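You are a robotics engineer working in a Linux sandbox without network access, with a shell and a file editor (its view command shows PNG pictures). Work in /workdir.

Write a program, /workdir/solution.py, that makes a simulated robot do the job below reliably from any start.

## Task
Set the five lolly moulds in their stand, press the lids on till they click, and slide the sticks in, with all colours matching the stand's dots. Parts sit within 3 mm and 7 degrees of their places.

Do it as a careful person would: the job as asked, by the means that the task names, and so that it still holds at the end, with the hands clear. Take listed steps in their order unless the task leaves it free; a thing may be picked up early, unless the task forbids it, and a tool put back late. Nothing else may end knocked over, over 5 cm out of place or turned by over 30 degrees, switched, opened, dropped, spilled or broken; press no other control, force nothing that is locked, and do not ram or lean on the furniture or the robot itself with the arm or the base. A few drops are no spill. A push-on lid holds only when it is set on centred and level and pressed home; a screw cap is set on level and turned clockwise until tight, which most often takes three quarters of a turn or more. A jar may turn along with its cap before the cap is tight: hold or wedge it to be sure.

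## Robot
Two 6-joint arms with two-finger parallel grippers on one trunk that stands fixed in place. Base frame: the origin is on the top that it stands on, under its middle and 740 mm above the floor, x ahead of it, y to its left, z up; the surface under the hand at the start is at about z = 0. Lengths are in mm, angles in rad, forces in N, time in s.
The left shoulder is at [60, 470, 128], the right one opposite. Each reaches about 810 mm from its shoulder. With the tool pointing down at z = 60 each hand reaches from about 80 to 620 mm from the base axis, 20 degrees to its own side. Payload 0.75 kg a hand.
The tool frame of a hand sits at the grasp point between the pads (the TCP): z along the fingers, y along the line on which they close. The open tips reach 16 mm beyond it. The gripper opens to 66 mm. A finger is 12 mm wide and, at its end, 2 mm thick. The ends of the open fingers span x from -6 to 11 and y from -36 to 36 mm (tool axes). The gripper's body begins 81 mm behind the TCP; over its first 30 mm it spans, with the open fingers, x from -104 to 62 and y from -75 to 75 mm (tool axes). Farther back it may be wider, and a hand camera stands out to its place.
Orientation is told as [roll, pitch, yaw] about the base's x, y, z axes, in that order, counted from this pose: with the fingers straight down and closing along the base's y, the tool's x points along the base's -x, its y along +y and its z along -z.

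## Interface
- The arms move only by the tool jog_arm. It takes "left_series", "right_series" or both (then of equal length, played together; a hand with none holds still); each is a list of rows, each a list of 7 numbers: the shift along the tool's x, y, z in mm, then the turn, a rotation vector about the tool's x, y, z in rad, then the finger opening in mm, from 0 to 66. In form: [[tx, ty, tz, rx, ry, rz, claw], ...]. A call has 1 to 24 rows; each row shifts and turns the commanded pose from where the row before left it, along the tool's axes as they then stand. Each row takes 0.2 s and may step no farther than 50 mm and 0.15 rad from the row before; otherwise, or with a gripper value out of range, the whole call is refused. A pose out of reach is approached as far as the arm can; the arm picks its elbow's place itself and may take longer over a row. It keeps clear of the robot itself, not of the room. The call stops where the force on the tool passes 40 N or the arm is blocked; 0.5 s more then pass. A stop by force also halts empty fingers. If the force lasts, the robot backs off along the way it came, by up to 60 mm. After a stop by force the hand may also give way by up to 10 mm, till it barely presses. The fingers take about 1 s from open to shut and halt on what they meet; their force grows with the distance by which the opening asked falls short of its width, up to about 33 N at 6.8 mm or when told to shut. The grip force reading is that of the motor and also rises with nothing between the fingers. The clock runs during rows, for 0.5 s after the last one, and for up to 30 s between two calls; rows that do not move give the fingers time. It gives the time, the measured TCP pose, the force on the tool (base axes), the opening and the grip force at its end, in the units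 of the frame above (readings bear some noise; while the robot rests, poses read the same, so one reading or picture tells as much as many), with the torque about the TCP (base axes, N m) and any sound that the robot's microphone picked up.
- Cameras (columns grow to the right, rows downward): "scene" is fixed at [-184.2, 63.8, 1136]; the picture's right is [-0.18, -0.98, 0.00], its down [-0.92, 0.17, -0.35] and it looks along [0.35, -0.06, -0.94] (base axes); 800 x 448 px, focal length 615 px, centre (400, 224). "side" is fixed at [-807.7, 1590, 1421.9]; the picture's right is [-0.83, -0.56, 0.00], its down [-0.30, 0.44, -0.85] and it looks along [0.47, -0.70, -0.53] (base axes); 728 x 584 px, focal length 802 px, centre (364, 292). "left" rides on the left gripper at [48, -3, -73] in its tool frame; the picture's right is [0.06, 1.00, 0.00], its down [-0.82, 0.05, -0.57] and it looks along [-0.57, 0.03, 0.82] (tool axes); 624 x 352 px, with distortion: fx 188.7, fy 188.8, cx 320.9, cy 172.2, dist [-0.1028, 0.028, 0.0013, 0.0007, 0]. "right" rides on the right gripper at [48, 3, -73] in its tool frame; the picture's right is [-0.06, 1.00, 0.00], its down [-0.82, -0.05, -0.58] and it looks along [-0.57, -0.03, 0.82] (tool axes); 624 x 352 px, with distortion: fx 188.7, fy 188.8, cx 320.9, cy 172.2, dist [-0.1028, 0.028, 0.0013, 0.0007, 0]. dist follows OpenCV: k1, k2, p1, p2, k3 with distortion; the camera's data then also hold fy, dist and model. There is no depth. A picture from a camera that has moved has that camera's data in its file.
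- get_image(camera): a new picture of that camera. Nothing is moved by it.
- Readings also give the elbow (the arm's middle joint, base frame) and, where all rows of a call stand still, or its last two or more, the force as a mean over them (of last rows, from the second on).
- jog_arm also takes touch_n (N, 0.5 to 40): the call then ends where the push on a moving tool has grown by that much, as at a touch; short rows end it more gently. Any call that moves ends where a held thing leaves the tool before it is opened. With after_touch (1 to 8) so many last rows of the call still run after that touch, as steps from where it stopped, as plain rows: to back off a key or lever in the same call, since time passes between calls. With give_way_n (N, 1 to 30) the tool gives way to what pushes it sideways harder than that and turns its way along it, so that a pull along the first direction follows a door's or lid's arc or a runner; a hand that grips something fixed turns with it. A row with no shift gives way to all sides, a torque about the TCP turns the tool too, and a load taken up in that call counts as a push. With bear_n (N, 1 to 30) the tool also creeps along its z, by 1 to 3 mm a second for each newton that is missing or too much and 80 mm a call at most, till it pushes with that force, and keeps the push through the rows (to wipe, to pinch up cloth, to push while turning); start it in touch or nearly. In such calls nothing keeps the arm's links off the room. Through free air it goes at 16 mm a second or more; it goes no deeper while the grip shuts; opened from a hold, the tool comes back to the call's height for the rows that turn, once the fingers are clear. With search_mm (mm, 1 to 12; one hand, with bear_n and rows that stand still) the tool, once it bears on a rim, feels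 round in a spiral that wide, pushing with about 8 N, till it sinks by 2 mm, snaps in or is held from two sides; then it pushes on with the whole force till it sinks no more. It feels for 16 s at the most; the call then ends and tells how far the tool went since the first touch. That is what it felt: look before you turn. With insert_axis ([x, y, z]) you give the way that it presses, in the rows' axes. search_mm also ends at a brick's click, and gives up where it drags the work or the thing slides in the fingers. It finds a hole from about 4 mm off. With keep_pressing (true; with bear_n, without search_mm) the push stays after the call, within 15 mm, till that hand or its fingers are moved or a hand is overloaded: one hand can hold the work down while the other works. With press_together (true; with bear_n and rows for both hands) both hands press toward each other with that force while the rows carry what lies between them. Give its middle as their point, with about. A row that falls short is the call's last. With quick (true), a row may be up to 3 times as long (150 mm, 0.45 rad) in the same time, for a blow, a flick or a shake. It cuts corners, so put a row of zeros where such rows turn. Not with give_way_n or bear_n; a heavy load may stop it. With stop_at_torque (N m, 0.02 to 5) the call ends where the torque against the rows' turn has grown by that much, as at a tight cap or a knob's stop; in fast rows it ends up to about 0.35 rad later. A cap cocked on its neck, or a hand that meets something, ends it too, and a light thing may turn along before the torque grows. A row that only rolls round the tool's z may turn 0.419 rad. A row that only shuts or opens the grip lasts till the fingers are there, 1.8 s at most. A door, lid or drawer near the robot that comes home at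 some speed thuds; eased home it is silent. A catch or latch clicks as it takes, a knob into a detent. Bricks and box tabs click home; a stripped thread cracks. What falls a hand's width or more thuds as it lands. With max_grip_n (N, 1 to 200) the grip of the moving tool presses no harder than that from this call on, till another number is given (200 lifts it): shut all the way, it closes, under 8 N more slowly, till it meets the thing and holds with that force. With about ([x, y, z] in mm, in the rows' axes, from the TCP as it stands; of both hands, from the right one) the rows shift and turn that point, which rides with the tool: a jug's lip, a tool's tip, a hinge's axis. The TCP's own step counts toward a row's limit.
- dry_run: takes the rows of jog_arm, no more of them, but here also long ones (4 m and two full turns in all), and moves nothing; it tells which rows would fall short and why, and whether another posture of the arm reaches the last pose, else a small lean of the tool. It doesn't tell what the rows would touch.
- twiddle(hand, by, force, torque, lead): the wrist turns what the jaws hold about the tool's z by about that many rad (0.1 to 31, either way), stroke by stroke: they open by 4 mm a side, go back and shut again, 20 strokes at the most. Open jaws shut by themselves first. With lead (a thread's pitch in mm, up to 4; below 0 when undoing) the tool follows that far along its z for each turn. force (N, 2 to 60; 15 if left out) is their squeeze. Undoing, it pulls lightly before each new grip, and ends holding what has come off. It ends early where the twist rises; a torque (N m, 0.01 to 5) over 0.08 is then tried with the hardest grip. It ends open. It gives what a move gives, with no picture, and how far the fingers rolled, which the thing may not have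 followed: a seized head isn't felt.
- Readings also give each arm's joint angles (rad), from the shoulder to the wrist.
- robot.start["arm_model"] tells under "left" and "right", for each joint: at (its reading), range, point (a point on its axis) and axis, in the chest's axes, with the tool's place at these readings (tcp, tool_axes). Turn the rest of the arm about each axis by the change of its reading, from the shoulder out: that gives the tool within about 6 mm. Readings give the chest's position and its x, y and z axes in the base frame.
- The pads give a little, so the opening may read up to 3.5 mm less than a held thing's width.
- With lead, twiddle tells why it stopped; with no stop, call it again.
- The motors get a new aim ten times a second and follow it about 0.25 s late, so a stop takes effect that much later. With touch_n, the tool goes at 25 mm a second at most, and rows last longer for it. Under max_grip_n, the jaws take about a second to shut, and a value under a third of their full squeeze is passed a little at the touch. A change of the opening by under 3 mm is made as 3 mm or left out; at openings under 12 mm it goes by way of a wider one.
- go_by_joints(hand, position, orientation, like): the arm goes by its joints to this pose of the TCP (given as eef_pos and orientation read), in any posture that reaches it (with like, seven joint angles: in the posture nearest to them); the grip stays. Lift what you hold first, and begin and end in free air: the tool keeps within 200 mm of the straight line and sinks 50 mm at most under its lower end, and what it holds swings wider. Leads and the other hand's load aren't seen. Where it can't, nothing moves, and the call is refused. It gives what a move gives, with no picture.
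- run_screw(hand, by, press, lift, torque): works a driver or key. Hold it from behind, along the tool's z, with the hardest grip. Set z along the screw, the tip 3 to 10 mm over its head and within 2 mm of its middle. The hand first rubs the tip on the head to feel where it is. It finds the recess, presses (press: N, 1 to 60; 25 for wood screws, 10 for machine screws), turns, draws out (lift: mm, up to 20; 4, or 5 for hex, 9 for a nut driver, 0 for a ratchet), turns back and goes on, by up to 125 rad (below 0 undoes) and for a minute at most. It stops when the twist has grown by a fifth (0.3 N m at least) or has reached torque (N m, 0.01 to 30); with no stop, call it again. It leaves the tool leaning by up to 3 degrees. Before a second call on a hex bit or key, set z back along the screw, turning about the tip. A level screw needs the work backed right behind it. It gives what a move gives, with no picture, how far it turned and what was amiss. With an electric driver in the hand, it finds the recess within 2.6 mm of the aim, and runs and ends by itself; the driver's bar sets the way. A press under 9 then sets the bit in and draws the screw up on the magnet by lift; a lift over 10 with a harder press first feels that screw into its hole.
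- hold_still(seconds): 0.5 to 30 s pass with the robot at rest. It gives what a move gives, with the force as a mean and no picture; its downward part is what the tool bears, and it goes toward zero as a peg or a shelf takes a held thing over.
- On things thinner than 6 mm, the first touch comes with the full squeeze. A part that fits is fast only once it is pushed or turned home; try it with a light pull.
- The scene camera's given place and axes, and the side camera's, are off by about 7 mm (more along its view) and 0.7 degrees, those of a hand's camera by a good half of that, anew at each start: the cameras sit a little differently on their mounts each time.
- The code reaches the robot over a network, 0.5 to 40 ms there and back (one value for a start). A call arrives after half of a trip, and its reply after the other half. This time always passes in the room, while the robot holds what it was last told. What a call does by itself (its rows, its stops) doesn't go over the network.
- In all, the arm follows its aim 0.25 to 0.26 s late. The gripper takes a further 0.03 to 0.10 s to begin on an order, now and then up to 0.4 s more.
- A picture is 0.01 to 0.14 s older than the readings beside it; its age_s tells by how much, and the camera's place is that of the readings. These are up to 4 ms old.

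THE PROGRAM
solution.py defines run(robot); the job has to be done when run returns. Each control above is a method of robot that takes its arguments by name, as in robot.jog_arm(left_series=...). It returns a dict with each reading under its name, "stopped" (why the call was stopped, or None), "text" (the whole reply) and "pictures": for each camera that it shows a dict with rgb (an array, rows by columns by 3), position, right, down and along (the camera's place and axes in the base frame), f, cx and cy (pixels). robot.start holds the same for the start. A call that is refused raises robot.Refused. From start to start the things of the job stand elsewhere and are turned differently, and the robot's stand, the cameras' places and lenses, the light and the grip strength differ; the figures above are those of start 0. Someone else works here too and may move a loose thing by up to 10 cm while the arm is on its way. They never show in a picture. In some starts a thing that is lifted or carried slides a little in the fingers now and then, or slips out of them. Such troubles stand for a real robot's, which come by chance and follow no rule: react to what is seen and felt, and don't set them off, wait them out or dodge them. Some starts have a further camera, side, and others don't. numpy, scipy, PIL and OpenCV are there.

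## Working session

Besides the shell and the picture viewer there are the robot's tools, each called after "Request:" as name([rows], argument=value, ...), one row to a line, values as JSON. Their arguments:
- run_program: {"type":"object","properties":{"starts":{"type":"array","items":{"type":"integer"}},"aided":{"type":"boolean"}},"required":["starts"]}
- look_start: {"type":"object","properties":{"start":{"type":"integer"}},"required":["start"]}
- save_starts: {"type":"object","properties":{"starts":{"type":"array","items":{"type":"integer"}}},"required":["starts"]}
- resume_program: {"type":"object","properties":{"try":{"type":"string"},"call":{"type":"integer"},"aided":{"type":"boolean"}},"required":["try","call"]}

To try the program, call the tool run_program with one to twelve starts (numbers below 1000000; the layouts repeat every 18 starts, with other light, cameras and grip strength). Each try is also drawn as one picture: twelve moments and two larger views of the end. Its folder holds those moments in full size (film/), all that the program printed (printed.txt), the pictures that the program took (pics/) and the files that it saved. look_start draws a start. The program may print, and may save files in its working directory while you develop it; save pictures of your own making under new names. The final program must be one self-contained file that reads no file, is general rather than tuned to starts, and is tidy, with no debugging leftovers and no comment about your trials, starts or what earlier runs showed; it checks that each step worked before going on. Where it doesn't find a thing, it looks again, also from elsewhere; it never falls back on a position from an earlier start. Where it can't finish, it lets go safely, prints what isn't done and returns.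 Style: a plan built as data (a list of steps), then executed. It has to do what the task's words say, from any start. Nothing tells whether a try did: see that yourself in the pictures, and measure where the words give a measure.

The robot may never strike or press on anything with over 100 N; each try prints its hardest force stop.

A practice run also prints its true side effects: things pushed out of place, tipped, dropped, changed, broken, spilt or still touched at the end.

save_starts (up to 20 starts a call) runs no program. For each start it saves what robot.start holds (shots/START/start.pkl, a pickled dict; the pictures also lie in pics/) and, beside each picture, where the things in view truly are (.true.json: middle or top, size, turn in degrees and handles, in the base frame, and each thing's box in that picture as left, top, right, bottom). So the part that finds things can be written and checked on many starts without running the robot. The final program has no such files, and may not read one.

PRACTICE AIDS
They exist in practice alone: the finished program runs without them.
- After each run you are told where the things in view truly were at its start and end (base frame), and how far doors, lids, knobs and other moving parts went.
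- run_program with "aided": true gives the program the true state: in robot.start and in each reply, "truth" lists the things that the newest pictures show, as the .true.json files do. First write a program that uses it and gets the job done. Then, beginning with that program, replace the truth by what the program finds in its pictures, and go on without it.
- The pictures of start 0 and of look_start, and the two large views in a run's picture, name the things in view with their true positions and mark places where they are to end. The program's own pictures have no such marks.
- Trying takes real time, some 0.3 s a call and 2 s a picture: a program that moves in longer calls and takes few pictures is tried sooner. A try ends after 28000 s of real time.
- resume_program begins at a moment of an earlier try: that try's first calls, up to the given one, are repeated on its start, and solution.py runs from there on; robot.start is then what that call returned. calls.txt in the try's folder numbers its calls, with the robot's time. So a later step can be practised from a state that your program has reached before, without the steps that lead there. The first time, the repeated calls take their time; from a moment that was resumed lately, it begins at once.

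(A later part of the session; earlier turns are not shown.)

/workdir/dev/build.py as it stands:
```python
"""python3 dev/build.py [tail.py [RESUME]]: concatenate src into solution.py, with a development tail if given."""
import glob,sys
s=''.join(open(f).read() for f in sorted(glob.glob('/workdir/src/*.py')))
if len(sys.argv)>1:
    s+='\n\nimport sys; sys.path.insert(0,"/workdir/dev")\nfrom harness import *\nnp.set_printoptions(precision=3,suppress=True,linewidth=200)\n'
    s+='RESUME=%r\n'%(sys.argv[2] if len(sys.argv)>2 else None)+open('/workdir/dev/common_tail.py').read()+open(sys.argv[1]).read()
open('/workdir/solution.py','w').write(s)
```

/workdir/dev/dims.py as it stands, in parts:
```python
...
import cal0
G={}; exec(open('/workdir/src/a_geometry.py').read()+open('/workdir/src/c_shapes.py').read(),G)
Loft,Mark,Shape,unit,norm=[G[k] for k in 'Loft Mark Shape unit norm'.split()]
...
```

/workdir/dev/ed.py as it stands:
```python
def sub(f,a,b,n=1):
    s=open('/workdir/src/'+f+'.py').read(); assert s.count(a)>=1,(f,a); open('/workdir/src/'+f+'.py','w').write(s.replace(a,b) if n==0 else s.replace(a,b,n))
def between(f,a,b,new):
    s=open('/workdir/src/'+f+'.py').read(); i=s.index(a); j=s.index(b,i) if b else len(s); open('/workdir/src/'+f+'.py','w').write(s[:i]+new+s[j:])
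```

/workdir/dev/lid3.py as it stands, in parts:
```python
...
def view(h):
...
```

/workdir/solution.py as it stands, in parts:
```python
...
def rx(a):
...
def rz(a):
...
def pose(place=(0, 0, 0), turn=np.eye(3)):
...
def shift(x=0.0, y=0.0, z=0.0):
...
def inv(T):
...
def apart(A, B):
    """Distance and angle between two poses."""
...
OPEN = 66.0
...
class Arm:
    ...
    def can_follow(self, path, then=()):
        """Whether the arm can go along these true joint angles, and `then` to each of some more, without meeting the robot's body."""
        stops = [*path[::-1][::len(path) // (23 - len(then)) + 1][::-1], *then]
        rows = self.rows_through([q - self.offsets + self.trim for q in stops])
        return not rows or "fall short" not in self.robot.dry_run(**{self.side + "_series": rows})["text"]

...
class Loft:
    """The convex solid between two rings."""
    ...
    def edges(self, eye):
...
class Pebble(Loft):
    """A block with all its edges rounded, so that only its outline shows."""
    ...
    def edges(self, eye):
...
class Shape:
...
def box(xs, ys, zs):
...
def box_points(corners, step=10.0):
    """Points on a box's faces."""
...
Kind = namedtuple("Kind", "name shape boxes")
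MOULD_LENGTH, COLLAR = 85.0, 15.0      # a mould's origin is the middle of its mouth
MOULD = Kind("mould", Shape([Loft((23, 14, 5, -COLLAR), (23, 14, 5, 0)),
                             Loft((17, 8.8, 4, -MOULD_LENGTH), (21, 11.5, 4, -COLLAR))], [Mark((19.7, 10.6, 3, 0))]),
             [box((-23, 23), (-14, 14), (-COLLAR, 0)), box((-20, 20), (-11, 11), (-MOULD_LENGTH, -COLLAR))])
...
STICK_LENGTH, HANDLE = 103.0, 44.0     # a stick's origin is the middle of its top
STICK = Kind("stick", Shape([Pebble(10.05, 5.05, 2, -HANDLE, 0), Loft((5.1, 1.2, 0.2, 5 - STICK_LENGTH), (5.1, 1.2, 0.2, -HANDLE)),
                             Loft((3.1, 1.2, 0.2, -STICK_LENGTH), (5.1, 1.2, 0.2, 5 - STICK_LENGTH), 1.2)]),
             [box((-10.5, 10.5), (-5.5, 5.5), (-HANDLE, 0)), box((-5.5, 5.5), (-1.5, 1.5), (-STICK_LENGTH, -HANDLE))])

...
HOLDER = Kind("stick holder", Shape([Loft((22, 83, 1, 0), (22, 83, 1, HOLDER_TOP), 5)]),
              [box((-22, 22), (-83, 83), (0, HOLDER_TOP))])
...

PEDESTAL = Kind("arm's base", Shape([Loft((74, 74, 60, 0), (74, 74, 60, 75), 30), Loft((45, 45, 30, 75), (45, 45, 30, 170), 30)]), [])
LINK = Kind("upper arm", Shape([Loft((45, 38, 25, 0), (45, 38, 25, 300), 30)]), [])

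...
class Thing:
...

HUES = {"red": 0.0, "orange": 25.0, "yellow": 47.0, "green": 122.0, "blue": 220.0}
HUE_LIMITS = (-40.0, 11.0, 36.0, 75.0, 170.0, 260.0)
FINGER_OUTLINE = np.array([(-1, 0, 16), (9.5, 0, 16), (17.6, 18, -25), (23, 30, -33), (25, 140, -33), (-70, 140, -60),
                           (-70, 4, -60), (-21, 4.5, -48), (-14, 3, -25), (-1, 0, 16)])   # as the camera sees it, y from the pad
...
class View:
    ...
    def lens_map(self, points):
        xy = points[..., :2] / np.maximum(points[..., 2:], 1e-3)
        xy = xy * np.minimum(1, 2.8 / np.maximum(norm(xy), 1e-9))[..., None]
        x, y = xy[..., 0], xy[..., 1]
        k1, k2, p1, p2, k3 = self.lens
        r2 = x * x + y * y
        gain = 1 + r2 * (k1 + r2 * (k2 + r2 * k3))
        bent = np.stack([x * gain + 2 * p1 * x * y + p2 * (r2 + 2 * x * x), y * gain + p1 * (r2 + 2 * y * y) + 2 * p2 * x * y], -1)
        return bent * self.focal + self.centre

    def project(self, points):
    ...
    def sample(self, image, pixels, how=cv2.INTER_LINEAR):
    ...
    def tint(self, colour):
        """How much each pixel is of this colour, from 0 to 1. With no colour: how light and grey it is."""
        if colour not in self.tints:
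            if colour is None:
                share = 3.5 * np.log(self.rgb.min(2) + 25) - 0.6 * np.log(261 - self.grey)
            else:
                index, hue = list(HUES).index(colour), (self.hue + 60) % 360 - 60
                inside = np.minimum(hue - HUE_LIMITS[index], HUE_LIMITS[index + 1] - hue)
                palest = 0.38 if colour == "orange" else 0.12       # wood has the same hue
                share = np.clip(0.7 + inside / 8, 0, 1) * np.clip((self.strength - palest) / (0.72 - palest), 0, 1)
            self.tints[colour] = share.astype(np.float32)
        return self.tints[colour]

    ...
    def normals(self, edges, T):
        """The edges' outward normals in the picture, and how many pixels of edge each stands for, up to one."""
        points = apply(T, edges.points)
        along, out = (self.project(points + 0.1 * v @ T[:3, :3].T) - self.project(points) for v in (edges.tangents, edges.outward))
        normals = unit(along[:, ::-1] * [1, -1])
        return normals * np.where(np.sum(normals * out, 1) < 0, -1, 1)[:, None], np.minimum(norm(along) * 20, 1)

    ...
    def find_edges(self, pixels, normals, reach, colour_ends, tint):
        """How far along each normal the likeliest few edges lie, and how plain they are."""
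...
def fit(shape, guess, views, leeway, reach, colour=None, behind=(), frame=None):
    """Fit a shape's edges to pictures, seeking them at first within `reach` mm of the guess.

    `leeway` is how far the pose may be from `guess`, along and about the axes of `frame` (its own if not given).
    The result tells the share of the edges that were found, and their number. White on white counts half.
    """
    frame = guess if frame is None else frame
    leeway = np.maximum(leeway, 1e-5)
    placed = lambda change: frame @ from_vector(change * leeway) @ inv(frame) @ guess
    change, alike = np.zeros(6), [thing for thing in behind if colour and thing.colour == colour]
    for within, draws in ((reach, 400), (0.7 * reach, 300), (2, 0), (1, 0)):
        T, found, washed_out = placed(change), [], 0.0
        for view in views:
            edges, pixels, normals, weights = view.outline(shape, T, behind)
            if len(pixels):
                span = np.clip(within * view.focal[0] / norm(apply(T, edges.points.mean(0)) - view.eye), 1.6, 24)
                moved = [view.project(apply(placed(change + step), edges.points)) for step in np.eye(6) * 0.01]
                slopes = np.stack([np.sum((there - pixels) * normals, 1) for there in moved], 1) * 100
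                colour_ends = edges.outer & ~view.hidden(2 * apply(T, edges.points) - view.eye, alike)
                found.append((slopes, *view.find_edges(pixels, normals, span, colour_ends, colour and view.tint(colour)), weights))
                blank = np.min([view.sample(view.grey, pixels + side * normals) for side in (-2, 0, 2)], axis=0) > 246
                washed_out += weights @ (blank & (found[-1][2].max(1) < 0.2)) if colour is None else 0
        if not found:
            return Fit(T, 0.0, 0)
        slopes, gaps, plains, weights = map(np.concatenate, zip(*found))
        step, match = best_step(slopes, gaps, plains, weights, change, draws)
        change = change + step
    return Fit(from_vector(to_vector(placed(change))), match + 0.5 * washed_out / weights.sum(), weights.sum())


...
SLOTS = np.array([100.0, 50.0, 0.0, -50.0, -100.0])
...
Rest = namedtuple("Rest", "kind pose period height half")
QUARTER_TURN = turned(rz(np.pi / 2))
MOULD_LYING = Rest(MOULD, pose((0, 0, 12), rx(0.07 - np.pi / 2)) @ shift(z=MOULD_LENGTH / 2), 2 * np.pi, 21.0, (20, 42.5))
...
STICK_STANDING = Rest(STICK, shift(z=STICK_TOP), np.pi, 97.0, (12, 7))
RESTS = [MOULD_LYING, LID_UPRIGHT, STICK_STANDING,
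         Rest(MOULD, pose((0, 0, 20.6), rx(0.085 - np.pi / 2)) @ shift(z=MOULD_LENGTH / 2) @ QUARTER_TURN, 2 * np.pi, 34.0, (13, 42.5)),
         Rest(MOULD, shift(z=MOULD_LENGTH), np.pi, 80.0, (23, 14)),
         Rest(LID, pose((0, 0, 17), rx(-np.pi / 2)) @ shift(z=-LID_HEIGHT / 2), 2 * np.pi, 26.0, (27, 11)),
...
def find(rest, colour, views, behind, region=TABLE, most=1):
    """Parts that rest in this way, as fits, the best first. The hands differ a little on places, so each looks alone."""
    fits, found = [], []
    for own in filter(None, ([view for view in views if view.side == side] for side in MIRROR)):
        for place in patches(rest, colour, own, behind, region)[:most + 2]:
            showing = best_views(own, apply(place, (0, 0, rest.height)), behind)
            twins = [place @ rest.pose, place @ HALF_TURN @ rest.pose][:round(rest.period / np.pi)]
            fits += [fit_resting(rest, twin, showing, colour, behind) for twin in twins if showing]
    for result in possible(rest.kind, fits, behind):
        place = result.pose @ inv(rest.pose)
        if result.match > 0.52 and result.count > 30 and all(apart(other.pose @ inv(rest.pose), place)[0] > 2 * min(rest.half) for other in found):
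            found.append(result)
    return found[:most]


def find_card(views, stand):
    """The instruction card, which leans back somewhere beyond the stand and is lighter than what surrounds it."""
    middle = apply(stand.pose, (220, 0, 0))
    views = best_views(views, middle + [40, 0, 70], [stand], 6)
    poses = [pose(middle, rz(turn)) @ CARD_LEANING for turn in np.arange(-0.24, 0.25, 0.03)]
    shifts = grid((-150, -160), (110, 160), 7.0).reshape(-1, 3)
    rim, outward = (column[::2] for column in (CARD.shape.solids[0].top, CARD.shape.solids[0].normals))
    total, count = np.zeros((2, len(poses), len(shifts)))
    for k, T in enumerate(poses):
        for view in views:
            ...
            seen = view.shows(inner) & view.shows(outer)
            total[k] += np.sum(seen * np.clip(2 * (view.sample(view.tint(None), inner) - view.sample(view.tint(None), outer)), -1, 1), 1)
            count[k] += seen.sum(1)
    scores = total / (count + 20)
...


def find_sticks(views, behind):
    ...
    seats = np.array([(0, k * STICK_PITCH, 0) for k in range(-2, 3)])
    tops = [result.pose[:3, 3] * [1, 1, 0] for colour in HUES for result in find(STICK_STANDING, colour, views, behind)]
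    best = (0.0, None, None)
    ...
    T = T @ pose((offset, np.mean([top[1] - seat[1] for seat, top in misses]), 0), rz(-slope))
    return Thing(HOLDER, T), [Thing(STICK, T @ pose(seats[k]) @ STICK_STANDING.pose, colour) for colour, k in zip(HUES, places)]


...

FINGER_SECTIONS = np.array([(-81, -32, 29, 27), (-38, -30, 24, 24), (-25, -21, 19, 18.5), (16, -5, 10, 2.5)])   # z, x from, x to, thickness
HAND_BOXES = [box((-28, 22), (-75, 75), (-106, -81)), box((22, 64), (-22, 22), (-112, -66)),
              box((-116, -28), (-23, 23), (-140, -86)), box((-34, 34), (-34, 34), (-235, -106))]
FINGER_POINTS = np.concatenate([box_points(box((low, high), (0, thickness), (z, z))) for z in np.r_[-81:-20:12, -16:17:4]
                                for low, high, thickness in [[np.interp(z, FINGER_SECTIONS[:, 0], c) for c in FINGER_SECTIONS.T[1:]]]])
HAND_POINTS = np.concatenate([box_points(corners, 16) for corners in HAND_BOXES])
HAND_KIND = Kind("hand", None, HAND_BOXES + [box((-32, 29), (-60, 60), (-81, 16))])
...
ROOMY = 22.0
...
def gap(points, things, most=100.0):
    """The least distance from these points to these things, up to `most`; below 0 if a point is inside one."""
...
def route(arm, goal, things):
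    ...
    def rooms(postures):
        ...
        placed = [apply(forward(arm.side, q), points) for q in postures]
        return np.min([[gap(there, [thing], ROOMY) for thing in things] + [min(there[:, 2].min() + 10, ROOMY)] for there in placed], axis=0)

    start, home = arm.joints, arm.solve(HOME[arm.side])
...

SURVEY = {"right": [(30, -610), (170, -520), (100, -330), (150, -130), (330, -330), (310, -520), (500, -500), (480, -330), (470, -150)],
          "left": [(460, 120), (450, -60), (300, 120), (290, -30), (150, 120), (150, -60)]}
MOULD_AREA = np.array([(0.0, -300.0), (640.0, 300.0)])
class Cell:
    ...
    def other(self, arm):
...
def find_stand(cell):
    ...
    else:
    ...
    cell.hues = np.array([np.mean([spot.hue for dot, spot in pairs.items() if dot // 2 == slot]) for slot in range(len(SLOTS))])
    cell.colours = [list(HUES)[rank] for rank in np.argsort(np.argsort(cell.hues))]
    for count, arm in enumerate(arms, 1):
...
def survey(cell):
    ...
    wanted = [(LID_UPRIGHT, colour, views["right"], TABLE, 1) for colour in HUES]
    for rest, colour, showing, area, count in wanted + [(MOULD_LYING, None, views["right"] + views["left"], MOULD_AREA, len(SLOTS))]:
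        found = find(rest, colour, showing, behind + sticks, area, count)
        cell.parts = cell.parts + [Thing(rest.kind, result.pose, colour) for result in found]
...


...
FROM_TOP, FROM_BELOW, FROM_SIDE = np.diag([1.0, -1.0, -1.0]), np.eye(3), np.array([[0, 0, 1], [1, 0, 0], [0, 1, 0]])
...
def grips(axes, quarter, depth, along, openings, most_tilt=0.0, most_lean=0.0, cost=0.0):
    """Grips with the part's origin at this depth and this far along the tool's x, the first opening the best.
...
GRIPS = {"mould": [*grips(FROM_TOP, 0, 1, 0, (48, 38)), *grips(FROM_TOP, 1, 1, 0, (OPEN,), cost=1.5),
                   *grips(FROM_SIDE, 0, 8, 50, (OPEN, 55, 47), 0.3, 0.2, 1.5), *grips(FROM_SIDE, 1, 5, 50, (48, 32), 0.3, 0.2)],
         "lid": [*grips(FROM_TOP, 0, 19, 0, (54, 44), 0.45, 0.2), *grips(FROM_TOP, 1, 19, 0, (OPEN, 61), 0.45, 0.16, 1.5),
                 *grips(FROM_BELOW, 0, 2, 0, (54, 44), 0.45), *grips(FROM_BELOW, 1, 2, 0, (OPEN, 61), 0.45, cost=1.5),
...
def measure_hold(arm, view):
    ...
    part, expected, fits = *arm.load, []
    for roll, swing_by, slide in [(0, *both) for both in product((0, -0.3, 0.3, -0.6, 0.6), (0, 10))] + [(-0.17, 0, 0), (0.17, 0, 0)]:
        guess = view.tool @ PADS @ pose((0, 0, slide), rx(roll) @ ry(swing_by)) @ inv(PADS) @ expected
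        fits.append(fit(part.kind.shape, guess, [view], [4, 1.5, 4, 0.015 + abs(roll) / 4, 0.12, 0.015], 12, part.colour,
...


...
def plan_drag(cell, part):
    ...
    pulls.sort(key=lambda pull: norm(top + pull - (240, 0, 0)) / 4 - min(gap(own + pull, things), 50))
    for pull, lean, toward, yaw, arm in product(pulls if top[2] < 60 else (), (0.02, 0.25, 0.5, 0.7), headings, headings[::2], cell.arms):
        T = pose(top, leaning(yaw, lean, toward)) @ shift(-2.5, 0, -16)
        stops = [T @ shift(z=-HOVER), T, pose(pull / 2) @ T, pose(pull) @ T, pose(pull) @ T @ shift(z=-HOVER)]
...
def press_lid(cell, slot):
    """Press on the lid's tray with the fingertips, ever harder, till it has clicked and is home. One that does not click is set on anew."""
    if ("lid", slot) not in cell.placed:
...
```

```bash
cd /workdir && cp -r src /tmp/src_before_tidy && cat > /tmp/t.py <<'EOF'
exec(open('/workdir/dev/ed.py').read())
sub('d_vision','HUES = {"red": 0.0, "orange": 25.0, "yellow": 47.0, "green": 122.0, "blue": 220.0}\nHUE_LIMITS = (-40.0, 11.0, 36.0, 75.0, 170.0, 260.0)\n',
 'COLOURS = ("red", "orange", "yellow", "green", "blue")\nHUE_LIMITS = (-40.0, 11.0, 36.0, 75.0, 170.0, 260.0)       # in degrees; each colour lies between two of them\n')
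sub('d_vision','list(HUES).index(colour)','COLOURS.index(colour)')
sub('f_finding','for colour in HUES','for colour in COLOURS',0)
sub('f_finding','''    return Thing(HOLDER, T), [Thing(STICK, T @ pose(seats[k]) @ STICK_STANDING.pose, colour) for colour, k in zip(HUES, places)]''',
'''    sticks = [Thing(STICK, T @ pose(seats[k]) @ STICK_STANDING.pose, colour) for colour, k in zip(COLOURS, places)]
    return Thing(HOLDER, T), sticks''')
sub('h_job','list(HUES)[rank]','COLOURS[rank]')
sub('h_job','for colour in HUES','for colour in COLOURS',0)

sub('b_arm','"""Whether the arm can go along these true joint angles, and `then` to each of some more, without meeting the robot\'s body."""',
 '"""Whether the arm can go along these true joint angles, and `then` to some more, without meeting the robot\'s body."""')
sub('c_shapes','''STICK = Kind("stick", Shape([Pebble(10.05, 5.05, 2, -HANDLE, 0), Loft((5.1, 1.2, 0.2, 5 - STICK_LENGTH), (5.1, 1.2, 0.2, -HANDLE)),
''','''STICK = Kind("stick", Shape([Pebble(10.05, 5.05, 2, -HANDLE, 0),
                             Loft((5.1, 1.2, 0.2, 5 - STICK_LENGTH), (5.1, 1.2, 0.2, -HANDLE)),
''')
sub('c_shapes','''PEDESTAL = Kind("arm's base", Shape([Loft((74, 74, 60, 0), (74, 74, 60, 75), 30), Loft((45, 45, 30, 75), (45, 45, 30, 170), 30)]), [])''',
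'''PEDESTAL = Kind("arm's base", Shape([Loft((74, 74, 60, 0), (74, 74, 60, 75), 30),
                                     Loft((45, 45, 30, 75), (45, 45, 30, 170), 30)]), [])''')
sub('d_vision','''        bent = np.stack([x * gain + 2 * p1 * x * y + p2 * (r2 + 2 * x * x), y * gain + p1 * (r2 + 2 * y * y) + 2 * p2 * x * y], -1)''',
'''        bent = np.stack([x * gain + 2 * p1 * x * y + p2 * (r2 + 2 * x * x),
                         y * gain + 2 * p2 * x * y + p1 * (r2 + 2 * y * y)], -1)''')
sub('d_vision','''        along, out = (self.project(points + 0.1 * v @ T[:3, :3].T) - self.project(points) for v in (edges.tangents, edges.outward))''',
'''        along, out = (self.project(points + 0.1 * way @ T[:3, :3].T) - self.project(points)
                      for way in (edges.tangents, edges.outward))''')
sub('d_vision','''                found.append((slopes, *view.find_edges(pixels, normals, span, colour_ends, colour and view.tint(colour)), weights))
                blank = np.min([view.sample(view.grey, pixels + side * normals) for side in (-2, 0, 2)], axis=0) > 246
                washed_out += weights @ (blank & (found[-1][2].max(1) < 0.2)) if colour is None else 0''',
'''                gaps, plains = view.find_edges(pixels, normals, span, colour_ends, colour and view.tint(colour))
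                found.append((slopes, gaps, plains, weights))
                blank = np.min([view.sample(view.grey, pixels + side * normals) for side in (-2, 0, 2)], axis=0) > 246
                washed_out += weights @ (blank & (plains.max(1) < 0.2)) if colour is None else 0''')
sub('f_finding','''         Rest(MOULD, pose((0, 0, 20.6), rx(0.085 - np.pi / 2)) @ shift(z=MOULD_LENGTH / 2) @ QUARTER_TURN, 2 * np.pi, 34.0, (13, 42.5)),''',
'''         Rest(MOULD, pose((0, 0, 20.6), rx(0.085 - np.pi / 2)) @ shift(z=MOULD_LENGTH / 2) @ QUARTER_TURN,
              2 * np.pi, 34.0, (13, 42.5)),''')
sub('f_finding','''        if result.match > 0.52 and result.count > 30 and all(apart(other.pose @ inv(rest.pose), place)[0] > 2 * min(rest.half) for other in found):
''','''        alone = all(apart(other.pose @ inv(rest.pose), place)[0] > 2 * min(rest.half) for other in found)
        if alone and result.match > 0.52 and result.count > 30:
''')
sub('f_finding','''            total[k] += np.sum(seen * np.clip(2 * (view.sample(view.tint(None), inner) - view.sample(view.tint(None), outer)), -1, 1), 1)
''','''            lighter = view.sample(view.tint(None), inner) - view.sample(view.tint(None), outer)
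            total[k] += np.sum(seen * np.clip(2 * lighter, -1, 1), 1)
''')
sub('g_room','''FINGER_SECTIONS = np.array([(-81, -32, 29, 27), (-38, -30, 24, 24), (-25, -21, 19, 18.5), (16, -5, 10, 2.5)])   # z, x from, x to, thickness
''','''# A finger's sections: z, x from, x to, thickness.
FINGER_SECTIONS = np.array([(-81, -32, 29, 27), (-38, -30, 24, 24), (-25, -21, 19, 18.5), (16, -5, 10, 2.5)])
FINGER_LEVELS = np.r_[-81:-20:12, -16:17:4]
FINGER_POINTS = np.concatenate([box_points(box((low, high), (0, thickness), (z, z))) for z, low, high, thickness in zip(
    *[np.interp(FINGER_LEVELS, FINGER_SECTIONS[:, 0], column) for column in FINGER_SECTIONS.T])])
''')
between('g_room','FINGER_POINTS = np.concatenate([box_points(box((low, high), (0, thickness), (z, z))) for z in np.r_','HAND_POINTS =','')
sub('g_room','''        return np.min([[gap(there, [thing], ROOMY) for thing in things] + [min(there[:, 2].min() + 10, ROOMY)] for there in placed], axis=0)''',
'''        return np.min([[gap(there, [thing], ROOMY) for thing in things] + [min(there[:, 2].min() + 10, ROOMY)]
                       for there in placed], axis=0)''')
sub('h_job','''SURVEY = {"right": [(30, -610), (170, -520), (100, -330), (150, -130), (330, -330), (310, -520), (500, -500), (480, -330), (470, -150)],''',
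'''SURVEY = {"right": [(30, -610), (170, -520), (100, -330), (150, -130), (330, -330), (310, -520), (500, -500), (480, -330),
                    (470, -150)],''')
sub('h_job','''    for rest, colour, showing, area, count in wanted + [(MOULD_LYING, None, views["right"] + views["left"], MOULD_AREA, len(SLOTS))]:
''','''    wanted.append((MOULD_LYING, None, views["right"] + views["left"], MOULD_AREA, len(SLOTS)))
    for rest, colour, showing, area, count in wanted:
''')
sub('i_handling','''                   *grips(FROM_SIDE, 0, 8, 50, (OPEN, 55, 47), 0.3, 0.2, 1.5), *grips(FROM_SIDE, 1, 5, 50, (48, 32), 0.3, 0.2)],''',
'''                   *grips(FROM_SIDE, 0, 8, 50, (OPEN, 55, 47), 0.3, 0.2, 1.5),
                   *grips(FROM_SIDE, 1, 5, 50, (48, 32), 0.3, 0.2)],''')
sub('i_handling','''    for roll, swing_by, slide in [(0, *both) for both in product((0, -0.3, 0.3, -0.6, 0.6), (0, 10))] + [(-0.17, 0, 0), (0.17, 0, 0)]:
''','''    for roll, swing_by, slide in [*product([0], (0, -0.3, 0.3, -0.6, 0.6), (0, 10)), (-0.17, 0, 0), (0.17, 0, 0)]:
''')
sub('i_handling','''    for pull, lean, toward, yaw, arm in product(pulls if top[2] < 60 else (), (0.02, 0.25, 0.5, 0.7), headings, headings[::2], cell.arms):
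''','''    leans = (0.02, 0.25, 0.5, 0.7)
    for pull, lean, toward, yaw, arm in product(pulls if top[2] < 60 else (), leans, headings, headings[::2], cell.arms):
''')
sub('j_fitting','''"""Press on the lid's tray with the fingertips, ever harder, till it has clicked and is home. One that does not click is set on anew."""''',
'''"""Press on the lid's tray with the fingertips, ever harder, till it clicks home. One that does not click is set on anew."""''')
EOF
python3 /tmp/t.py && awk 'length>130 {print FILENAME": "FNR": "length": "$0}' src/*.py; cp solution.py /tmp/old_solution.py; python3 dev/build.py && python3 dev/unused.py; grep -n HUES dev/*.py | head; python3 - <<'EOF'
import importlib.util, numpy as np
def load(p,n):
    sp=importlib.util.spec_from_file_location(n,p); m=importlib.util.module_from_spec(sp); import sys; sys.modules[n]=m; sp.loader.exec_module(m); return m
a=load('/tmp/old_solution.py','a'); b=load('/workdir/solution.py','b')
print(np.allclose(a.FINGER_POINTS,b.FINGER_POINTS), a.FINGER_POINTS.shape)
EOF
```

```text
src/i_handling.py: 89: 131:                   @ pose((along, 0, 0), axes @ rz(turn * np.pi / 2)), opening, cost + 20 * abs(tilt) + 30 * abs(lean) + 2.5 * rank)
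unused def run
lines 1841 longest 131 over 130: 1
dev/t8.py:10:    print('  L',*['+'.join(err(r,LID_UPRIGHT,'mould lid',TR) for r in find(LID_UPRIGHT,c,R,behind,most=2)) or '--' for c in HUES],'t %.1f'%(time.time()-t))
dev/t8.py:11:    print('  S',*['+'.join(err(r,STICK_STANDING,'lolly stick',TR) for r in find(STICK_STANDING,c,R,behind,most=2)) or '--' for c in HUES],'t %.1f'%(time.time()-t))
dev/v3.py:18:    for col in HUES: s+=' | '+col[0]+' '+' '.join('%.2f/%d/%d'%(r.match,r.count,err(r.pose[:3,3],'mould lid')) for r in find(LID_UPRIGHT,col,V['right'],behind,TABLE,2))
True (243, 3)
```

```bash
cd /workdir && cat > /tmp/t.py <<'EOF'
exec(open('/workdir/dev/ed.py').read())
sub('i_handling','''                  @ pose((along, 0, 0), axes @ rz(turn * np.pi / 2)), opening, cost + 20 * abs(tilt) + 30 * abs(lean) + 2.5 * rank)
''','''                  @ pose((along, 0, 0), axes @ rz(turn * np.pi / 2)),
                  opening, cost + 20 * abs(tilt) + 30 * abs(lean) + 2.5 * rank)
''')
EOF
python3 /tmp/t.py && sed -i 's/HUES/COLOURS/g' dev/t8.py dev/v3.py && python3 dev/build.py dev/tail_run.py && python3 -c "import ast;ast.parse(open('solution.py').read())"
```

```text
(no output)
```

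Request:
run_program(starts=[78,79,80,81,82,83,84,85,86,87])

```text
start 78: the program ran to its end; ended at 784 s after 652 calls; force stops 0; side effects: none; picture: runs/036_start78/film.png
truly, at the start (base frame, mm): lolly mould middle [174.0, -25.0, 12.0], turned 72.0 degrees; lolly stick middle [496.0, -496.0, 58.0], turned -91.0 degrees; lolly mould middle [348.0, -17.0, 12.0], turned 82.0 degrees; lolly stick middle [498.0, -394.0, 58.0], turned -91.0 degrees; lolly mould middle [458.0, -19.0, 12.0], turned 75.0 degrees; lolly stick middle [495.0, -530.0, 58.0], turned -91.0 degrees; lolly mould middle [277.0, 39.0, 12.0], turned 83.0 degrees; lolly stick middle [497.0, -462.0, 58.0], turned -91.0 degrees; lolly mould middle [308.0, 150.0, 12.0], turned 54.0 degrees; lolly stick middle [497.0, -428.0, 58.0], turned -91.0 degrees; mould lid middle [245.0, -405.0, 9.0], turned -138.0 degrees; mould lid middle [348.0, -480.0, 9.0], turned -155.0 degrees; mould lid middle [232.0, -263.0, 9.0], turned -129.0 degrees; mould lid middle [477.0, -178.0, 9.0], turned -171.0 degrees; mould lid middle [476.0, -284.0, 9.0], turned 140.0 degrees; ice block middle [470.0, 560.0, 44.0], turned -90.0 degrees
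truly, at the end (base frame, mm): lolly mould middle [356.0, -264.0, 57.0], turned 90.0 degrees; lolly stick middle [356.0, -114.0, 98.0], turned -89.0 degrees; lolly mould middle [356.0, -166.0, 57.0], turned 90.0 degrees; lolly stick middle [356.0, -166.0, 98.0], turned -91.0 degrees; lolly mould middle [356.0, -114.0, 57.0], turned 90.0 degrees; lolly stick middle [356.0, -215.0, 98.0], turned -89.0 degrees; lolly mould middle [354.0, -314.0, 57.0], turned 90.0 degrees; lolly stick middle [356.0, -264.0, 98.0], turned -89.0 degrees; lolly mould middle [356.0, -215.0, 57.0], turned 90.0 degrees; lolly stick middle [354.0, -314.0, 98.0], turned -90.0 degrees; mould lid middle [356.0, -114.0, 103.0], turned -90.0 degrees; mould lid middle [356.0, -166.0, 103.0], turned -90.0 degrees; mould lid middle [356.0, -215.0, 103.0], turned 91.0 degrees; mould lid middle [356.0, -264.0, 103.0], turned -90.0 degrees; mould lid middle [354.0, -314.0, 103.0], turned 90.0 degrees; bottle cap middle [250.0, 328.0, 8.0], turned -90.0 degrees
set lid 4 on its mould: the green lid is not where it was
ALL DONE

start 79: the program ran to its end; ended at 762 s after 633 calls; force stops 0; side effects: none; picture: runs/036_start79/film.png
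truly, at the start (base frame, mm): lolly mould middle [117.0, -40.0, 12.0], turned 107.0 degrees; lolly stick middle [388.0, -435.0, 58.0], turned -94.0 degrees; lolly mould middle [295.0, 44.0, 12.0], turned 94.0 degrees; lolly stick middle [396.0, -333.0, 58.0], turned -94.0 degrees; lolly mould middle [421.0, 42.0, 12.0], turned 60.0 degrees; lolly stick middle [385.0, -469.0, 58.0], turned -94.0 degrees; lolly mould middle [218.0, 85.0, 12.0], turned 79.0 degrees; lolly stick middle [391.0, -401.0, 58.0], turned -94.0 degrees; lolly mould middle [287.0, 198.0, 12.0], turned 76.0 degrees; lolly stick middle [393.0, -367.0, 58.0], turned -94.0 degrees; mould lid middle [112.0, -314.0, 9.0], turned -19.0 degrees; mould lid middle [190.0, -354.0, 9.0], turned 69.0 degrees; mould lid middle [150.0, -157.0, 9.0], turned 81.0 degrees; mould lid middle [420.0, -93.0, 9.0], turned -94.0 degrees; mould lid middle [516.0, -446.0, 9.0], turned -137.0 degrees; stick holder middle [391.0, -401.0, 32.0], turned -94.0 degrees
truly, at the end (base frame, mm): lolly mould middle [306.0, -264.0, 57.0], turned 90.0 degrees; lolly stick middle [306.0, -65.0, 98.0], turned -90.0 degrees; lolly mould middle [306.0, -115.0, 57.0], turned 90.0 degrees; lolly stick middle [306.0, -115.0, 98.0], turned -91.0 degrees; lolly mould middle [306.0, -164.0, 57.0], turned 90.0 degrees; lolly stick middle [306.0, -164.0, 98.0], turned -90.0 degrees; lolly mould middle [306.0, -65.0, 57.0], turned 90.0 degrees; lolly stick middle [306.0, -214.0, 98.0], turned -89.0 degrees; lolly mould middle [306.0, -214.0, 57.0], turned 90.0 degrees; lolly stick middle [306.0, -264.0, 98.0], turned -89.0 degrees; mould lid middle [306.0, -65.0, 103.0], turned 90.0 degrees; mould lid middle [306.0, -115.0, 103.0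], turned 90.0 degrees; mould lid middle [306.0, -164.0, 103.0], turned 90.0 degrees; mould lid middle [306.0, -214.0, 103.0], turned -90.0 degrees; mould lid middle [306.0, -264.0, 103.0], turned 90.0 degrees; short divider middle [349.0, 375.0, 35.0], turned -90.0 degrees
set lid 1 on its mould: the red lid is not where it was
ALL DONE

start 80: the program ran to its end; ended at 788 s after 663 calls; force stops 0; side effects: none; picture: runs/036_start80/film.png
truly, at the start (base frame, mm): lolly mould middle [204.0, -99.0, 12.0], turned 76.0 degrees; lolly stick middle [450.0, -522.0, 58.0], turned -79.0 degrees; lolly mould middle [331.0, -19.0, 12.0], turned 95.0 degrees; lolly stick middle [430.0, -422.0, 58.0], turned -79.0 degrees; lolly mould middle [417.0, -7.0, 12.0], turned 86.0 degrees; lolly stick middle [456.0, -555.0, 58.0], turned -79.0 degrees; lolly mould middle [190.0, 74.0, 12.0], turned 113.0 degrees; lolly stick middle [443.0, -488.0, 58.0], turned -79.0 degrees; lolly mould middle [519.0, 124.0, 12.0], turned 119.0 degrees; lolly stick middle [437.0, -455.0, 58.0], turned -79.0 degrees; mould lid middle [312.0, -459.0, 9.0], turned -132.0 degrees; mould lid middle [241.0, -335.0, 9.0], turned -129.0 degrees; mould lid middle [223.0, -493.0, 9.0], turned -174.0 degrees; mould lid middle [244.0, -250.0, 9.0], turned 53.0 degrees; mould lid middle [151.0, -341.0, 9.0], turned -67.0 degrees; ice block middle [470.0, 560.0, 44.0], turned -90.0 degrees
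truly, at the end (base frame, mm): lolly mould middle [356.0, -215.0, 57.0], turned 90.0 degrees; lolly stick middle [356.0, -115.0, 98.0], turned -89.0 degrees; lolly mould middle [356.0, -265.0, 57.0], turned 90.0 degrees; lolly stick middle [356.0, -166.0, 98.0], turned -89.0 degrees; lolly mould middle [356.0, -166.0, 57.0], turned 90.0 degrees; lolly stick middle [356.0, -215.0, 98.0], turned -90.0 degrees; lolly mould middle [356.0, -315.0, 57.0], turned 90.0 degrees; lolly stick middle [355.0, -265.0, 98.0], turned -90.0 degrees; lolly mould middle [356.0, -115.0, 57.0], turned 90.0 degrees; lolly stick middle [356.0, -315.0, 98.0], turned -90.0 degrees; mould lid middle [356.0, -115.0, 103.0], turned -90.0 degrees; mould lid middle [356.0, -166.0, 103.0], turned 90.0 degrees; mould lid middle [356.0, -215.0, 103.0], turned -90.0 degrees; mould lid middle [356.0, -265.0, 103.0], turned 90.0 degrees; mould lid middle [356.0, -315.0, 103.0], turned -90.0 degrees; short divider middle [399.0, 325.0, 35.0], turned -90.0 degrees
set lid 3 on its mould: the yellow lid is not where it was
ALL DONE

start 81: the program ran to its end; ended at 776 s after 638 calls; force stops 0; side effects: none; picture: runs/036_start81/film.png
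truly, at the start (base frame, mm): lolly mould middle [137.0, 10.0, 12.0], turned 56.0 degrees; lolly stick middle [337.0, -442.0, 58.0], turned -108.0 degrees; lolly mould middle [313.0, 52.0, 12.0], turned 87.0 degrees; lolly stick middle [369.0, -345.0, 58.0], turned -108.0 degrees; lolly mould middle [410.0, 41.0, 12.0], turned 101.0 degrees; lolly stick middle [326.0, -474.0, 58.0], turned -108.0 degrees; lolly mould middle [301.0, 194.0, 12.0], turned 84.0 degrees; lolly stick middle [348.0, -409.0, 58.0], turned -108.0 degrees; lolly mould middle [413.0, 161.0, 12.0], turned 54.0 degrees; lolly stick middle [359.0, -377.0, 58.0], turned -108.0 degrees; mould lid middle [204.0, -277.0, 9.0], turned -103.0 degrees; mould lid middle [253.0, -508.0, 9.0], turned -47.0 degrees; mould lid middle [156.0, -205.0, 9.0], turned 23.0 degrees; mould lid middle [547.0, -408.0, 9.0], turned 127.0 degrees; mould lid middle [230.0, -416.0, 9.0], turned -60.0 degrees; short divider middle [399.0, 375.0, 35.0], turned -90.0 degrees
truly, at the end (base frame, mm): lolly mould middle [356.0, -214.0, 57.0], turned 90.0 degrees; lolly stick middle [354.0, -65.0, 98.0], turned 91.0 degrees; lolly mould middle [356.0, -115.0, 57.0], turned 90.0 degrees; lolly stick middle [356.0, -115.0, 98.0], turned -90.0 degrees; lolly mould middle [354.0, -65.0, 57.0], turned 90.0 degrees; lolly stick middle [356.0, -164.0, 98.0], turned -90.0 degrees; lolly mould middle [356.0, -265.0, 57.0], turned 90.0 degrees; lolly stick middle [356.0, -214.0, 98.0], turned -90.0 degrees; lolly mould middle [356.0, -164.0, 57.0], turned 90.0 degrees; lolly stick middle [356.0, -265.0, 98.0], turned -91.0 degrees; mould lid middle [354.0, -65.0, 103.0], turned 90.0 degrees; mould lid middle [356.0, -115.0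, 103.0], turned 90.0 degrees; mould lid middle [356.0, -164.0, 103.0], turned 90.0 degrees; mould lid middle [356.0, -214.0, 103.0], turned -90.0 degrees; mould lid middle [356.0, -265.0, 103.0], turned -90.0 degrees; stick holder middle [346.0, -409.0, 32.0], turned -108.0 degrees
set lid 5 on its mould: the blue lid is not where it was
ALL DONE

start 82: the program ran to its end; ended at 743 s after 629 calls; force stops 0; side effects: none; picture: runs/036_start82/film.png
truly, at the start (base frame, mm): lolly mould middle [151.0, -50.0, 12.0], turned 113.0 degrees; lolly stick middle [406.0, -528.0, 58.0], turned -98.0 degrees; lolly mould middle [284.0, -62.0, 12.0], turned 99.0 degrees; lolly stick middle [420.0, -427.0, 58.0], turned -98.0 degrees; lolly mould middle [411.0, -173.0, 12.0], turned 69.0 degrees; lolly stick middle [401.0, -562.0, 58.0], turned -98.0 degrees; lolly mould middle [194.0, 87.0, 12.0], turned 117.0 degrees; lolly stick middle [411.0, -494.0, 58.0], turned -98.0 degrees; lolly mould middle [385.0, -22.0, 12.0], turned 109.0 degrees; lolly stick middle [415.0, -461.0, 58.0], turned -98.0 degrees; mould lid middle [311.0, -566.0, 9.0], turned -1.0 degrees; mould lid middle [189.0, -369.0, 9.0], turned 70.0 degrees; mould lid middle [402.0, -364.0, 9.0], turned -120.0 degrees; mould lid middle [246.0, -536.0, 9.0], turned 126.0 degrees; mould lid middle [113.0, -605.0, 9.0], turned -56.0 degrees; bottle crate middle [280.0, 510.0, 33.0], turned -90.0 degrees
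truly, at the end (base frame, mm): lolly mould middle [306.0, -315.0, 57.0], turned 90.0 degrees; lolly stick middle [305.0, -164.0, 98.0], turned -89.0 degrees; lolly mould middle [306.0, -215.0, 57.0], turned 90.0 degrees; lolly stick middle [306.0, -215.0, 98.0], turned -89.0 degrees; lolly mould middle [306.0, -164.0, 57.0], turned 90.0 degrees; lolly stick middle [306.0, -264.0, 98.0], turned -90.0 degrees; lolly mould middle [305.0, -365.0, 57.0], turned 90.0 degrees; lolly stick middle [307.0, -315.0, 98.0], turned -90.0 degrees; lolly mould middle [306.0, -264.0, 57.0], turned 90.0 degrees; lolly stick middle [306.0, -365.0, 98.0], turned -89.0 degrees; mould lid middle [306.0, -164.0, 103.0], turned -89.0 degrees; mould lid middle [306.0, -215.0, 103.0], turned 90.0 degrees; mould lid middle [306.0, -264.0, 103.0], turned -90.0 degrees; mould lid middle [306.0, -315.0, 103.0], turned 90.0 degrees; mould lid middle [305.0, -365.0, 103.0], turned 91.0 degrees; short divider middle [349.0, 275.0, 35.0], turned -90.0 degrees
ALL DONE

start 83: the program ran to its end; ended at 724 s after 594 calls; force stops 0; side effects: none; picture: runs/036_start83/film.png
truly, at the start (base frame, mm): lolly mould middle [217.0, 33.0, 12.0], turned 77.0 degrees; lolly stick middle [327.0, -437.0, 58.0], turned -82.0 degrees; lolly mould middle [299.0, 56.0, 12.0], turned 83.0 degrees; lolly stick middle [313.0, -336.0, 58.0], turned -82.0 degrees; lolly mould middle [409.0, -41.0, 12.0], turned 79.0 degrees; lolly stick middle [332.0, -470.0, 58.0], turned -82.0 degrees; lolly mould middle [235.0, 190.0, 12.0], turned 79.0 degrees; lolly stick middle [323.0, -403.0, 58.0], turned -82.0 degrees; lolly mould middle [410.0, 172.0, 12.0], turned 89.0 degrees; lolly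 stick middle [318.0, -369.0, 58.0], turned -82.0 degrees; mould lid middle [408.0, -415.0, 9.0], turned 174.0 degrees; mould lid middle [410.0, -271.0, 9.0], turned 65.0 degrees; mould lid middle [186.0, -104.0, 9.0], turned -120.0 degrees; mould lid middle [183.0, -240.0, 9.0], turned 172.0 degrees; mould lid middle [157.0, -343.0, 9.0], turned 124.0 degrees; stick holder middle [323.0, -403.0, 32.0], turned -82.0 degrees
truly, at the end (base frame, mm): lolly mould middle [305.0, -165.0, 57.0], turned 90.0 degrees; lolly stick middle [304.0, -65.0, 98.0], turned -88.0 degrees; lolly mould middle [305.0, -114.0, 57.0], turned 90.0 degrees; lolly stick middle [306.0, -114.0, 98.0], turned -90.0 degrees; lolly mould middle [304.0, -65.0, 57.0], turned 90.0 degrees; lolly stick middle [306.0, -165.0, 98.0], turned -90.0 degrees; lolly mould middle [306.0, -215.0, 57.0], turned 90.0 degrees; lolly stick middle [306.0, -216.0, 98.0], turned -90.0 degrees; lolly mould middle [305.0, -265.0, 57.0], turned 90.0 degrees; lolly stick middle [305.0, -265.0, 98.0], turned -91.0 degrees; mould lid middle [304.0, -65.0, 103.0], turned -90.0 degrees; mould lid middle [305.0, -114.0, 103.0], turned -90.0 degrees; mould lid middle [305.0, -165.0, 103.0], turned 90.0 degrees; mould lid middle [306.0, -215.0, 103.0], turned 90.0 degrees; mould lid middle [305.0, -265.0, 103.0], turned 90.0 degrees; stick holder middle [319.0, -404.0, 32.0], turned -82.0 degrees
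ALL DONE

start 84: the program ran to its end; ended at 744 s after 609 calls; force stops 0; side effects: none; picture: runs/036_start84/film.png
truly, at the start (base frame, mm): lolly mould middle [210.0, 59.0, 12.0], turned 75.0 degrees; lolly stick middle [458.0, -473.0, 58.0], turned -76.0 degrees; lolly mould middle [318.0, 50.0, 12.0], turned 79.0 degrees; lolly stick middle [434.0, -374.0, 58.0], turned -76.0 degrees; lolly mould middle [424.0, 52.0, 12.0], turned 81.0 degrees; lolly stick middle [467.0, -506.0, 58.0], turned -76.0 degrees; lolly mould middle [177.0, 168.0, 12.0], turned 94.0 degrees; lolly stick middle [450.0, -440.0, 58.0], turned -76.0 degrees; lolly mould middle [302.0, 169.0, 12.0], turned 120.0 degrees; lolly stick middle [442.0, -407.0, 58.0], turned -76.0 degrees; mould lid middle [355.0, -373.0, 9.0], turned 118.0 degrees; mould lid middle [265.0, -446.0, 9.0], turned 178.0 degrees; mould lid middle [215.0, -142.0, 9.0], turned 21.0 degrees; mould lid middle [236.0, -239.0, 9.0], turned 22.0 degrees; mould lid middle [145.0, -351.0, 9.0], turned -175.0 degrees; lolly stand middle [355.0, -165.0, 42.0], turned -90.0 degrees
truly, at the end (base frame, mm): lolly mould middle [356.0, -166.0, 57.0], turned 90.0 degrees; lolly stick middle [354.0, -64.0, 98.0], turned 90.0 degrees; lolly mould middle [356.0, -114.0, 57.0], turned 90.0 degrees; lolly stick middle [356.0, -114.0, 98.0], turned -91.0 degrees; lolly mould middle [354.0, -64.0, 57.0], turned 90.0 degrees; lolly stick middle [356.0, -166.0, 98.0], turned -90.0 degrees; lolly mould middle [355.0, -216.0, 57.0], turned 90.0 degrees; lolly stick middle [355.0, -216.0, 98.0], turned -90.0 degrees; lolly mould middle [356.0, -265.0, 57.0], turned 90.0 degrees; lolly stick middle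 [356.0, -266.0, 98.0], turned -90.0 degrees; mould lid middle [354.0, -64.0, 103.0], turned -90.0 degrees; mould lid middle [356.0, -114.0, 103.0], turned 90.0 degrees; mould lid middle [356.0, -166.0, 103.0], turned 90.0 degrees; mould lid middle [355.0, -216.0, 103.0], turned 90.0 degrees; mould lid middle [356.0, -265.0, 103.0], turned 90.0 degrees; bottle cap middle [250.0, 378.0, 8.0], turned -90.0 degrees
ALL DONE

start 85: the program ran to its end; ended at 761 s after 621 calls; force stops 0; side effects: none; picture: runs/036_start85/film.png
truly, at the start (base frame, mm): lolly mould middle [210.0, -27.0, 12.0], turned 119.0 degrees; lolly stick middle [479.0, -382.0, 58.0], turned -85.0 degrees; lolly mould middle [316.0, 53.0, 12.0], turned 88.0 degrees; lolly stick middle [471.0, -280.0, 58.0], turned -85.0 degrees; lolly mould middle [411.0, 51.0, 12.0], turned 102.0 degrees; lolly stick middle [481.0, -415.0, 58.0], turned -85.0 degrees; lolly mould middle [256.0, 190.0, 12.0], turned 115.0 degrees; lolly stick middle [476.0, -348.0, 58.0], turned -85.0 degrees; lolly mould middle [361.0, 163.0, 12.0], turned 91.0 degrees; lolly stick middle [473.0, -314.0, 58.0], turned -85.0 degrees; mould lid middle [244.0, -181.0, 9.0], turned 79.0 degrees; mould lid middle [325.0, -368.0, 9.0], turned -158.0 degrees; mould lid middle [261.0, -501.0, 9.0], turned -26.0 degrees; mould lid middle [461.0, -217.0, 9.0], turned 169.0 degrees; mould lid middle [596.0, -456.0, 9.0], turned 92.0 degrees; short divider middle [399.0, 375.0, 35.0], turned -90.0 degrees
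truly, at the end (base frame, mm): lolly mould middle [356.0, -265.0, 57.0], turned 90.0 degrees; lolly stick middle [354.0, -65.0, 98.0], turned 90.0 degrees; lolly mould middle [356.0, -116.0, 57.0], turned 90.0 degrees; lolly stick middle [356.0, -115.0, 98.0], turned -90.0 degrees; lolly mould middle [355.0, -64.0, 57.0], turned 90.0 degrees; lolly stick middle [356.0, -165.0, 98.0], turned -90.0 degrees; lolly mould middle [356.0, -214.0, 57.0], turned 90.0 degrees; lolly stick middle [356.0, -214.0, 98.0], turned -90.0 degrees; lolly mould middle [356.0, -165.0, 57.0], turned 90.0 degrees; lolly stick middle [356.0, -266.0, 98.0], turned -90.0 degrees; mould lid middle [355.0, -64.0, 103.0], turned 90.0 degrees; mould lid middle [356.0, -116.0, 103.0], turned 90.0 degrees; mould lid middle [356.0, -165.0, 103.0], turned -90.0 degrees; mould lid middle [356.0, -214.0, 103.0], turned 90.0 degrees; mould lid middle [356.0, -265.0, 103.0], turned 90.0 degrees; bottle cap middle [250.0, 378.0, 8.0], turned -90.0 degrees
press lid 5 till it clicks: the blue lid did not click
ALL DONE

start 86: the program ran to its end; ended at 722 s after 608 calls; force stops 0; side effects: none; picture: runs/036_start86/film.png
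truly, at the start (base frame, mm): lolly mould middle [243.0, 44.0, 12.0], turned 87.0 degrees; lolly stick middle [489.0, -431.0, 58.0], turned -88.0 degrees; lolly mould middle [342.0, 47.0, 12.0], turned 92.0 degrees; lolly stick middle [486.0, -329.0, 58.0], turned -88.0 degrees; lolly mould middle [423.0, 48.0, 12.0], turned 78.0 degrees; lolly stick middle [490.0, -465.0, 58.0], turned -88.0 degrees; lolly mould middle [291.0, 158.0, 12.0], turned 113.0 degrees; lolly stick middle [488.0, -397.0, 58.0], turned -88.0 degrees; lolly mould middle [407.0, 171.0, 12.0], turned 116.0 degrees; lolly stick middle [487.0, -363.0, 58.0], turned -88.0 degrees; mould lid middle [143.0, -200.0, 9.0], turned 163.0 degrees; mould lid middle [237.0, -377.0, 9.0], turned 121.0 degrees; mould lid middle [324.0, -531.0, 9.0], turned 133.0 degrees; mould lid middle [171.0, -58.0, 9.0], turned 38.0 degrees; mould lid middle [465.0, -192.0, 9.0], turned -135.0 degrees; bottle cap middle [318.0, 442.0, 8.0], turned -90.0 degrees
truly, at the end (base frame, mm): lolly mould middle [356.0, -165.0, 57.0], turned 90.0 degrees; lolly stick middle [355.0, -64.0, 98.0], turned 90.0 degrees; lolly mould middle [356.0, -115.0, 57.0], turned 90.0 degrees; lolly stick middle [356.0, -115.0, 98.0], turned -90.0 degrees; lolly mould middle [355.0, -64.0, 57.0], turned 90.0 degrees; lolly stick middle [356.0, -166.0, 98.0], turned -88.0 degrees; lolly mould middle [356.0, -215.0, 57.0], turned 90.0 degrees; lolly stick middle [356.0, -216.0, 98.0], turned -89.0 degrees; lolly mould middle [356.0, -264.0, 57.0], turned 90.0 degrees; lolly stick middle [357.0, -264.0, 99.0], turned -89.0 degrees; mould lid middle [355.0, -64.0, 103.0], turned 90.0 degrees; mould lid middle [356.0, -115.0, 103.0],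 turned 90.0 degrees; mould lid middle [356.0, -165.0, 103.0], turned 90.0 degrees; mould lid middle [356.0, -215.0, 103.0], turned 90.0 degrees; mould lid middle [356.0, -264.0, 104.0], turned -90.0 degrees; bottle cap middle [250.0, 378.0, 8.0], turned -90.0 degrees
ALL DONE

start 87: the program ran to its end; ended at 838 s after 707 calls; force stops 0; side effects: none; picture: runs/036_start87/film.png
truly, at the start (base frame, mm): lolly mould middle [207.0, -154.0, 12.0], turned 84.0 degrees; lolly stick middle [427.0, -549.0, 58.0], turned -71.0 degrees; lolly mould middle [306.0, -47.0, 12.0], turned 91.0 degrees; lolly stick middle [394.0, -452.0, 58.0], turned -71.0 degrees; lolly mould middle [432.0, -124.0, 12.0], turned 85.0 degrees; lolly stick middle [439.0, -581.0, 58.0], turned -71.0 degrees; lolly mould middle [229.0, 73.0, 12.0], turned 112.0 degrees; lolly stick middle [416.0, -517.0, 58.0], turned -71.0 degrees; lolly mould middle [382.0, 42.0, 12.0], turned 111.0 degrees; lolly stick middle [405.0, -485.0, 58.0], turned -71.0 degrees; mould lid middle [195.0, -296.0, 9.0], turned -119.0 degrees; mould lid middle [399.0, -323.0, 9.0], turned -155.0 degrees; mould lid middle [18.0, -339.0, 9.0], turned -165.0 degrees; mould lid middle [273.0, -552.0, 9.0], turned 178.0 degrees; mould lid middle [1.0, -589.0, 9.0], turned -96.0 degrees; bottle crate middle [280.0, 510.0, 33.0], turned -90.0 degrees
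truly, at the end (base frame, mm): lolly mould middle [305.0, -165.0, 57.0], turned 90.0 degrees; lolly stick middle [306.0, -165.0, 98.0], turned -90.0 degrees; lolly mould middle [305.0, -264.0, 57.0], turned 90.0 degrees; lolly stick middle [306.0, -215.0, 99.0], turned -89.0 degrees; lolly mould middle [306.0, -215.0, 57.0], turned 90.0 degrees; lolly stick middle [305.0, -264.0, 98.0], turned -90.0 degrees; lolly mould middle [306.0, -365.0, 57.0], turned 90.0 degrees; lolly stick middle [307.0, -314.0, 98.0], turned -89.0 degrees; lolly mould middle [306.0, -314.0, 57.0], turned 90.0 degrees; lolly stick middle [307.0, -365.0, 98.0], turned -89.0 degrees; mould lid middle [305.0, -165.0, 103.0], turned -90.0 degrees; mould lid middle [306.0, -215.0, 104.0], turned -90.0 degrees; mould lid middle [305.0, -264.0, 103.0], turned 90.0 degrees; mould lid middle [306.0, -314.0, 103.0], turned 91.0 degrees; mould lid middle [306.0, -365.0, 103.0], turned -90.0 degrees; short divider middle [349.0, 275.0, 35.0], turned -90.0 degrees
set lid 5 on its mould: the blue lid is not in its seat
ALL DONE
```

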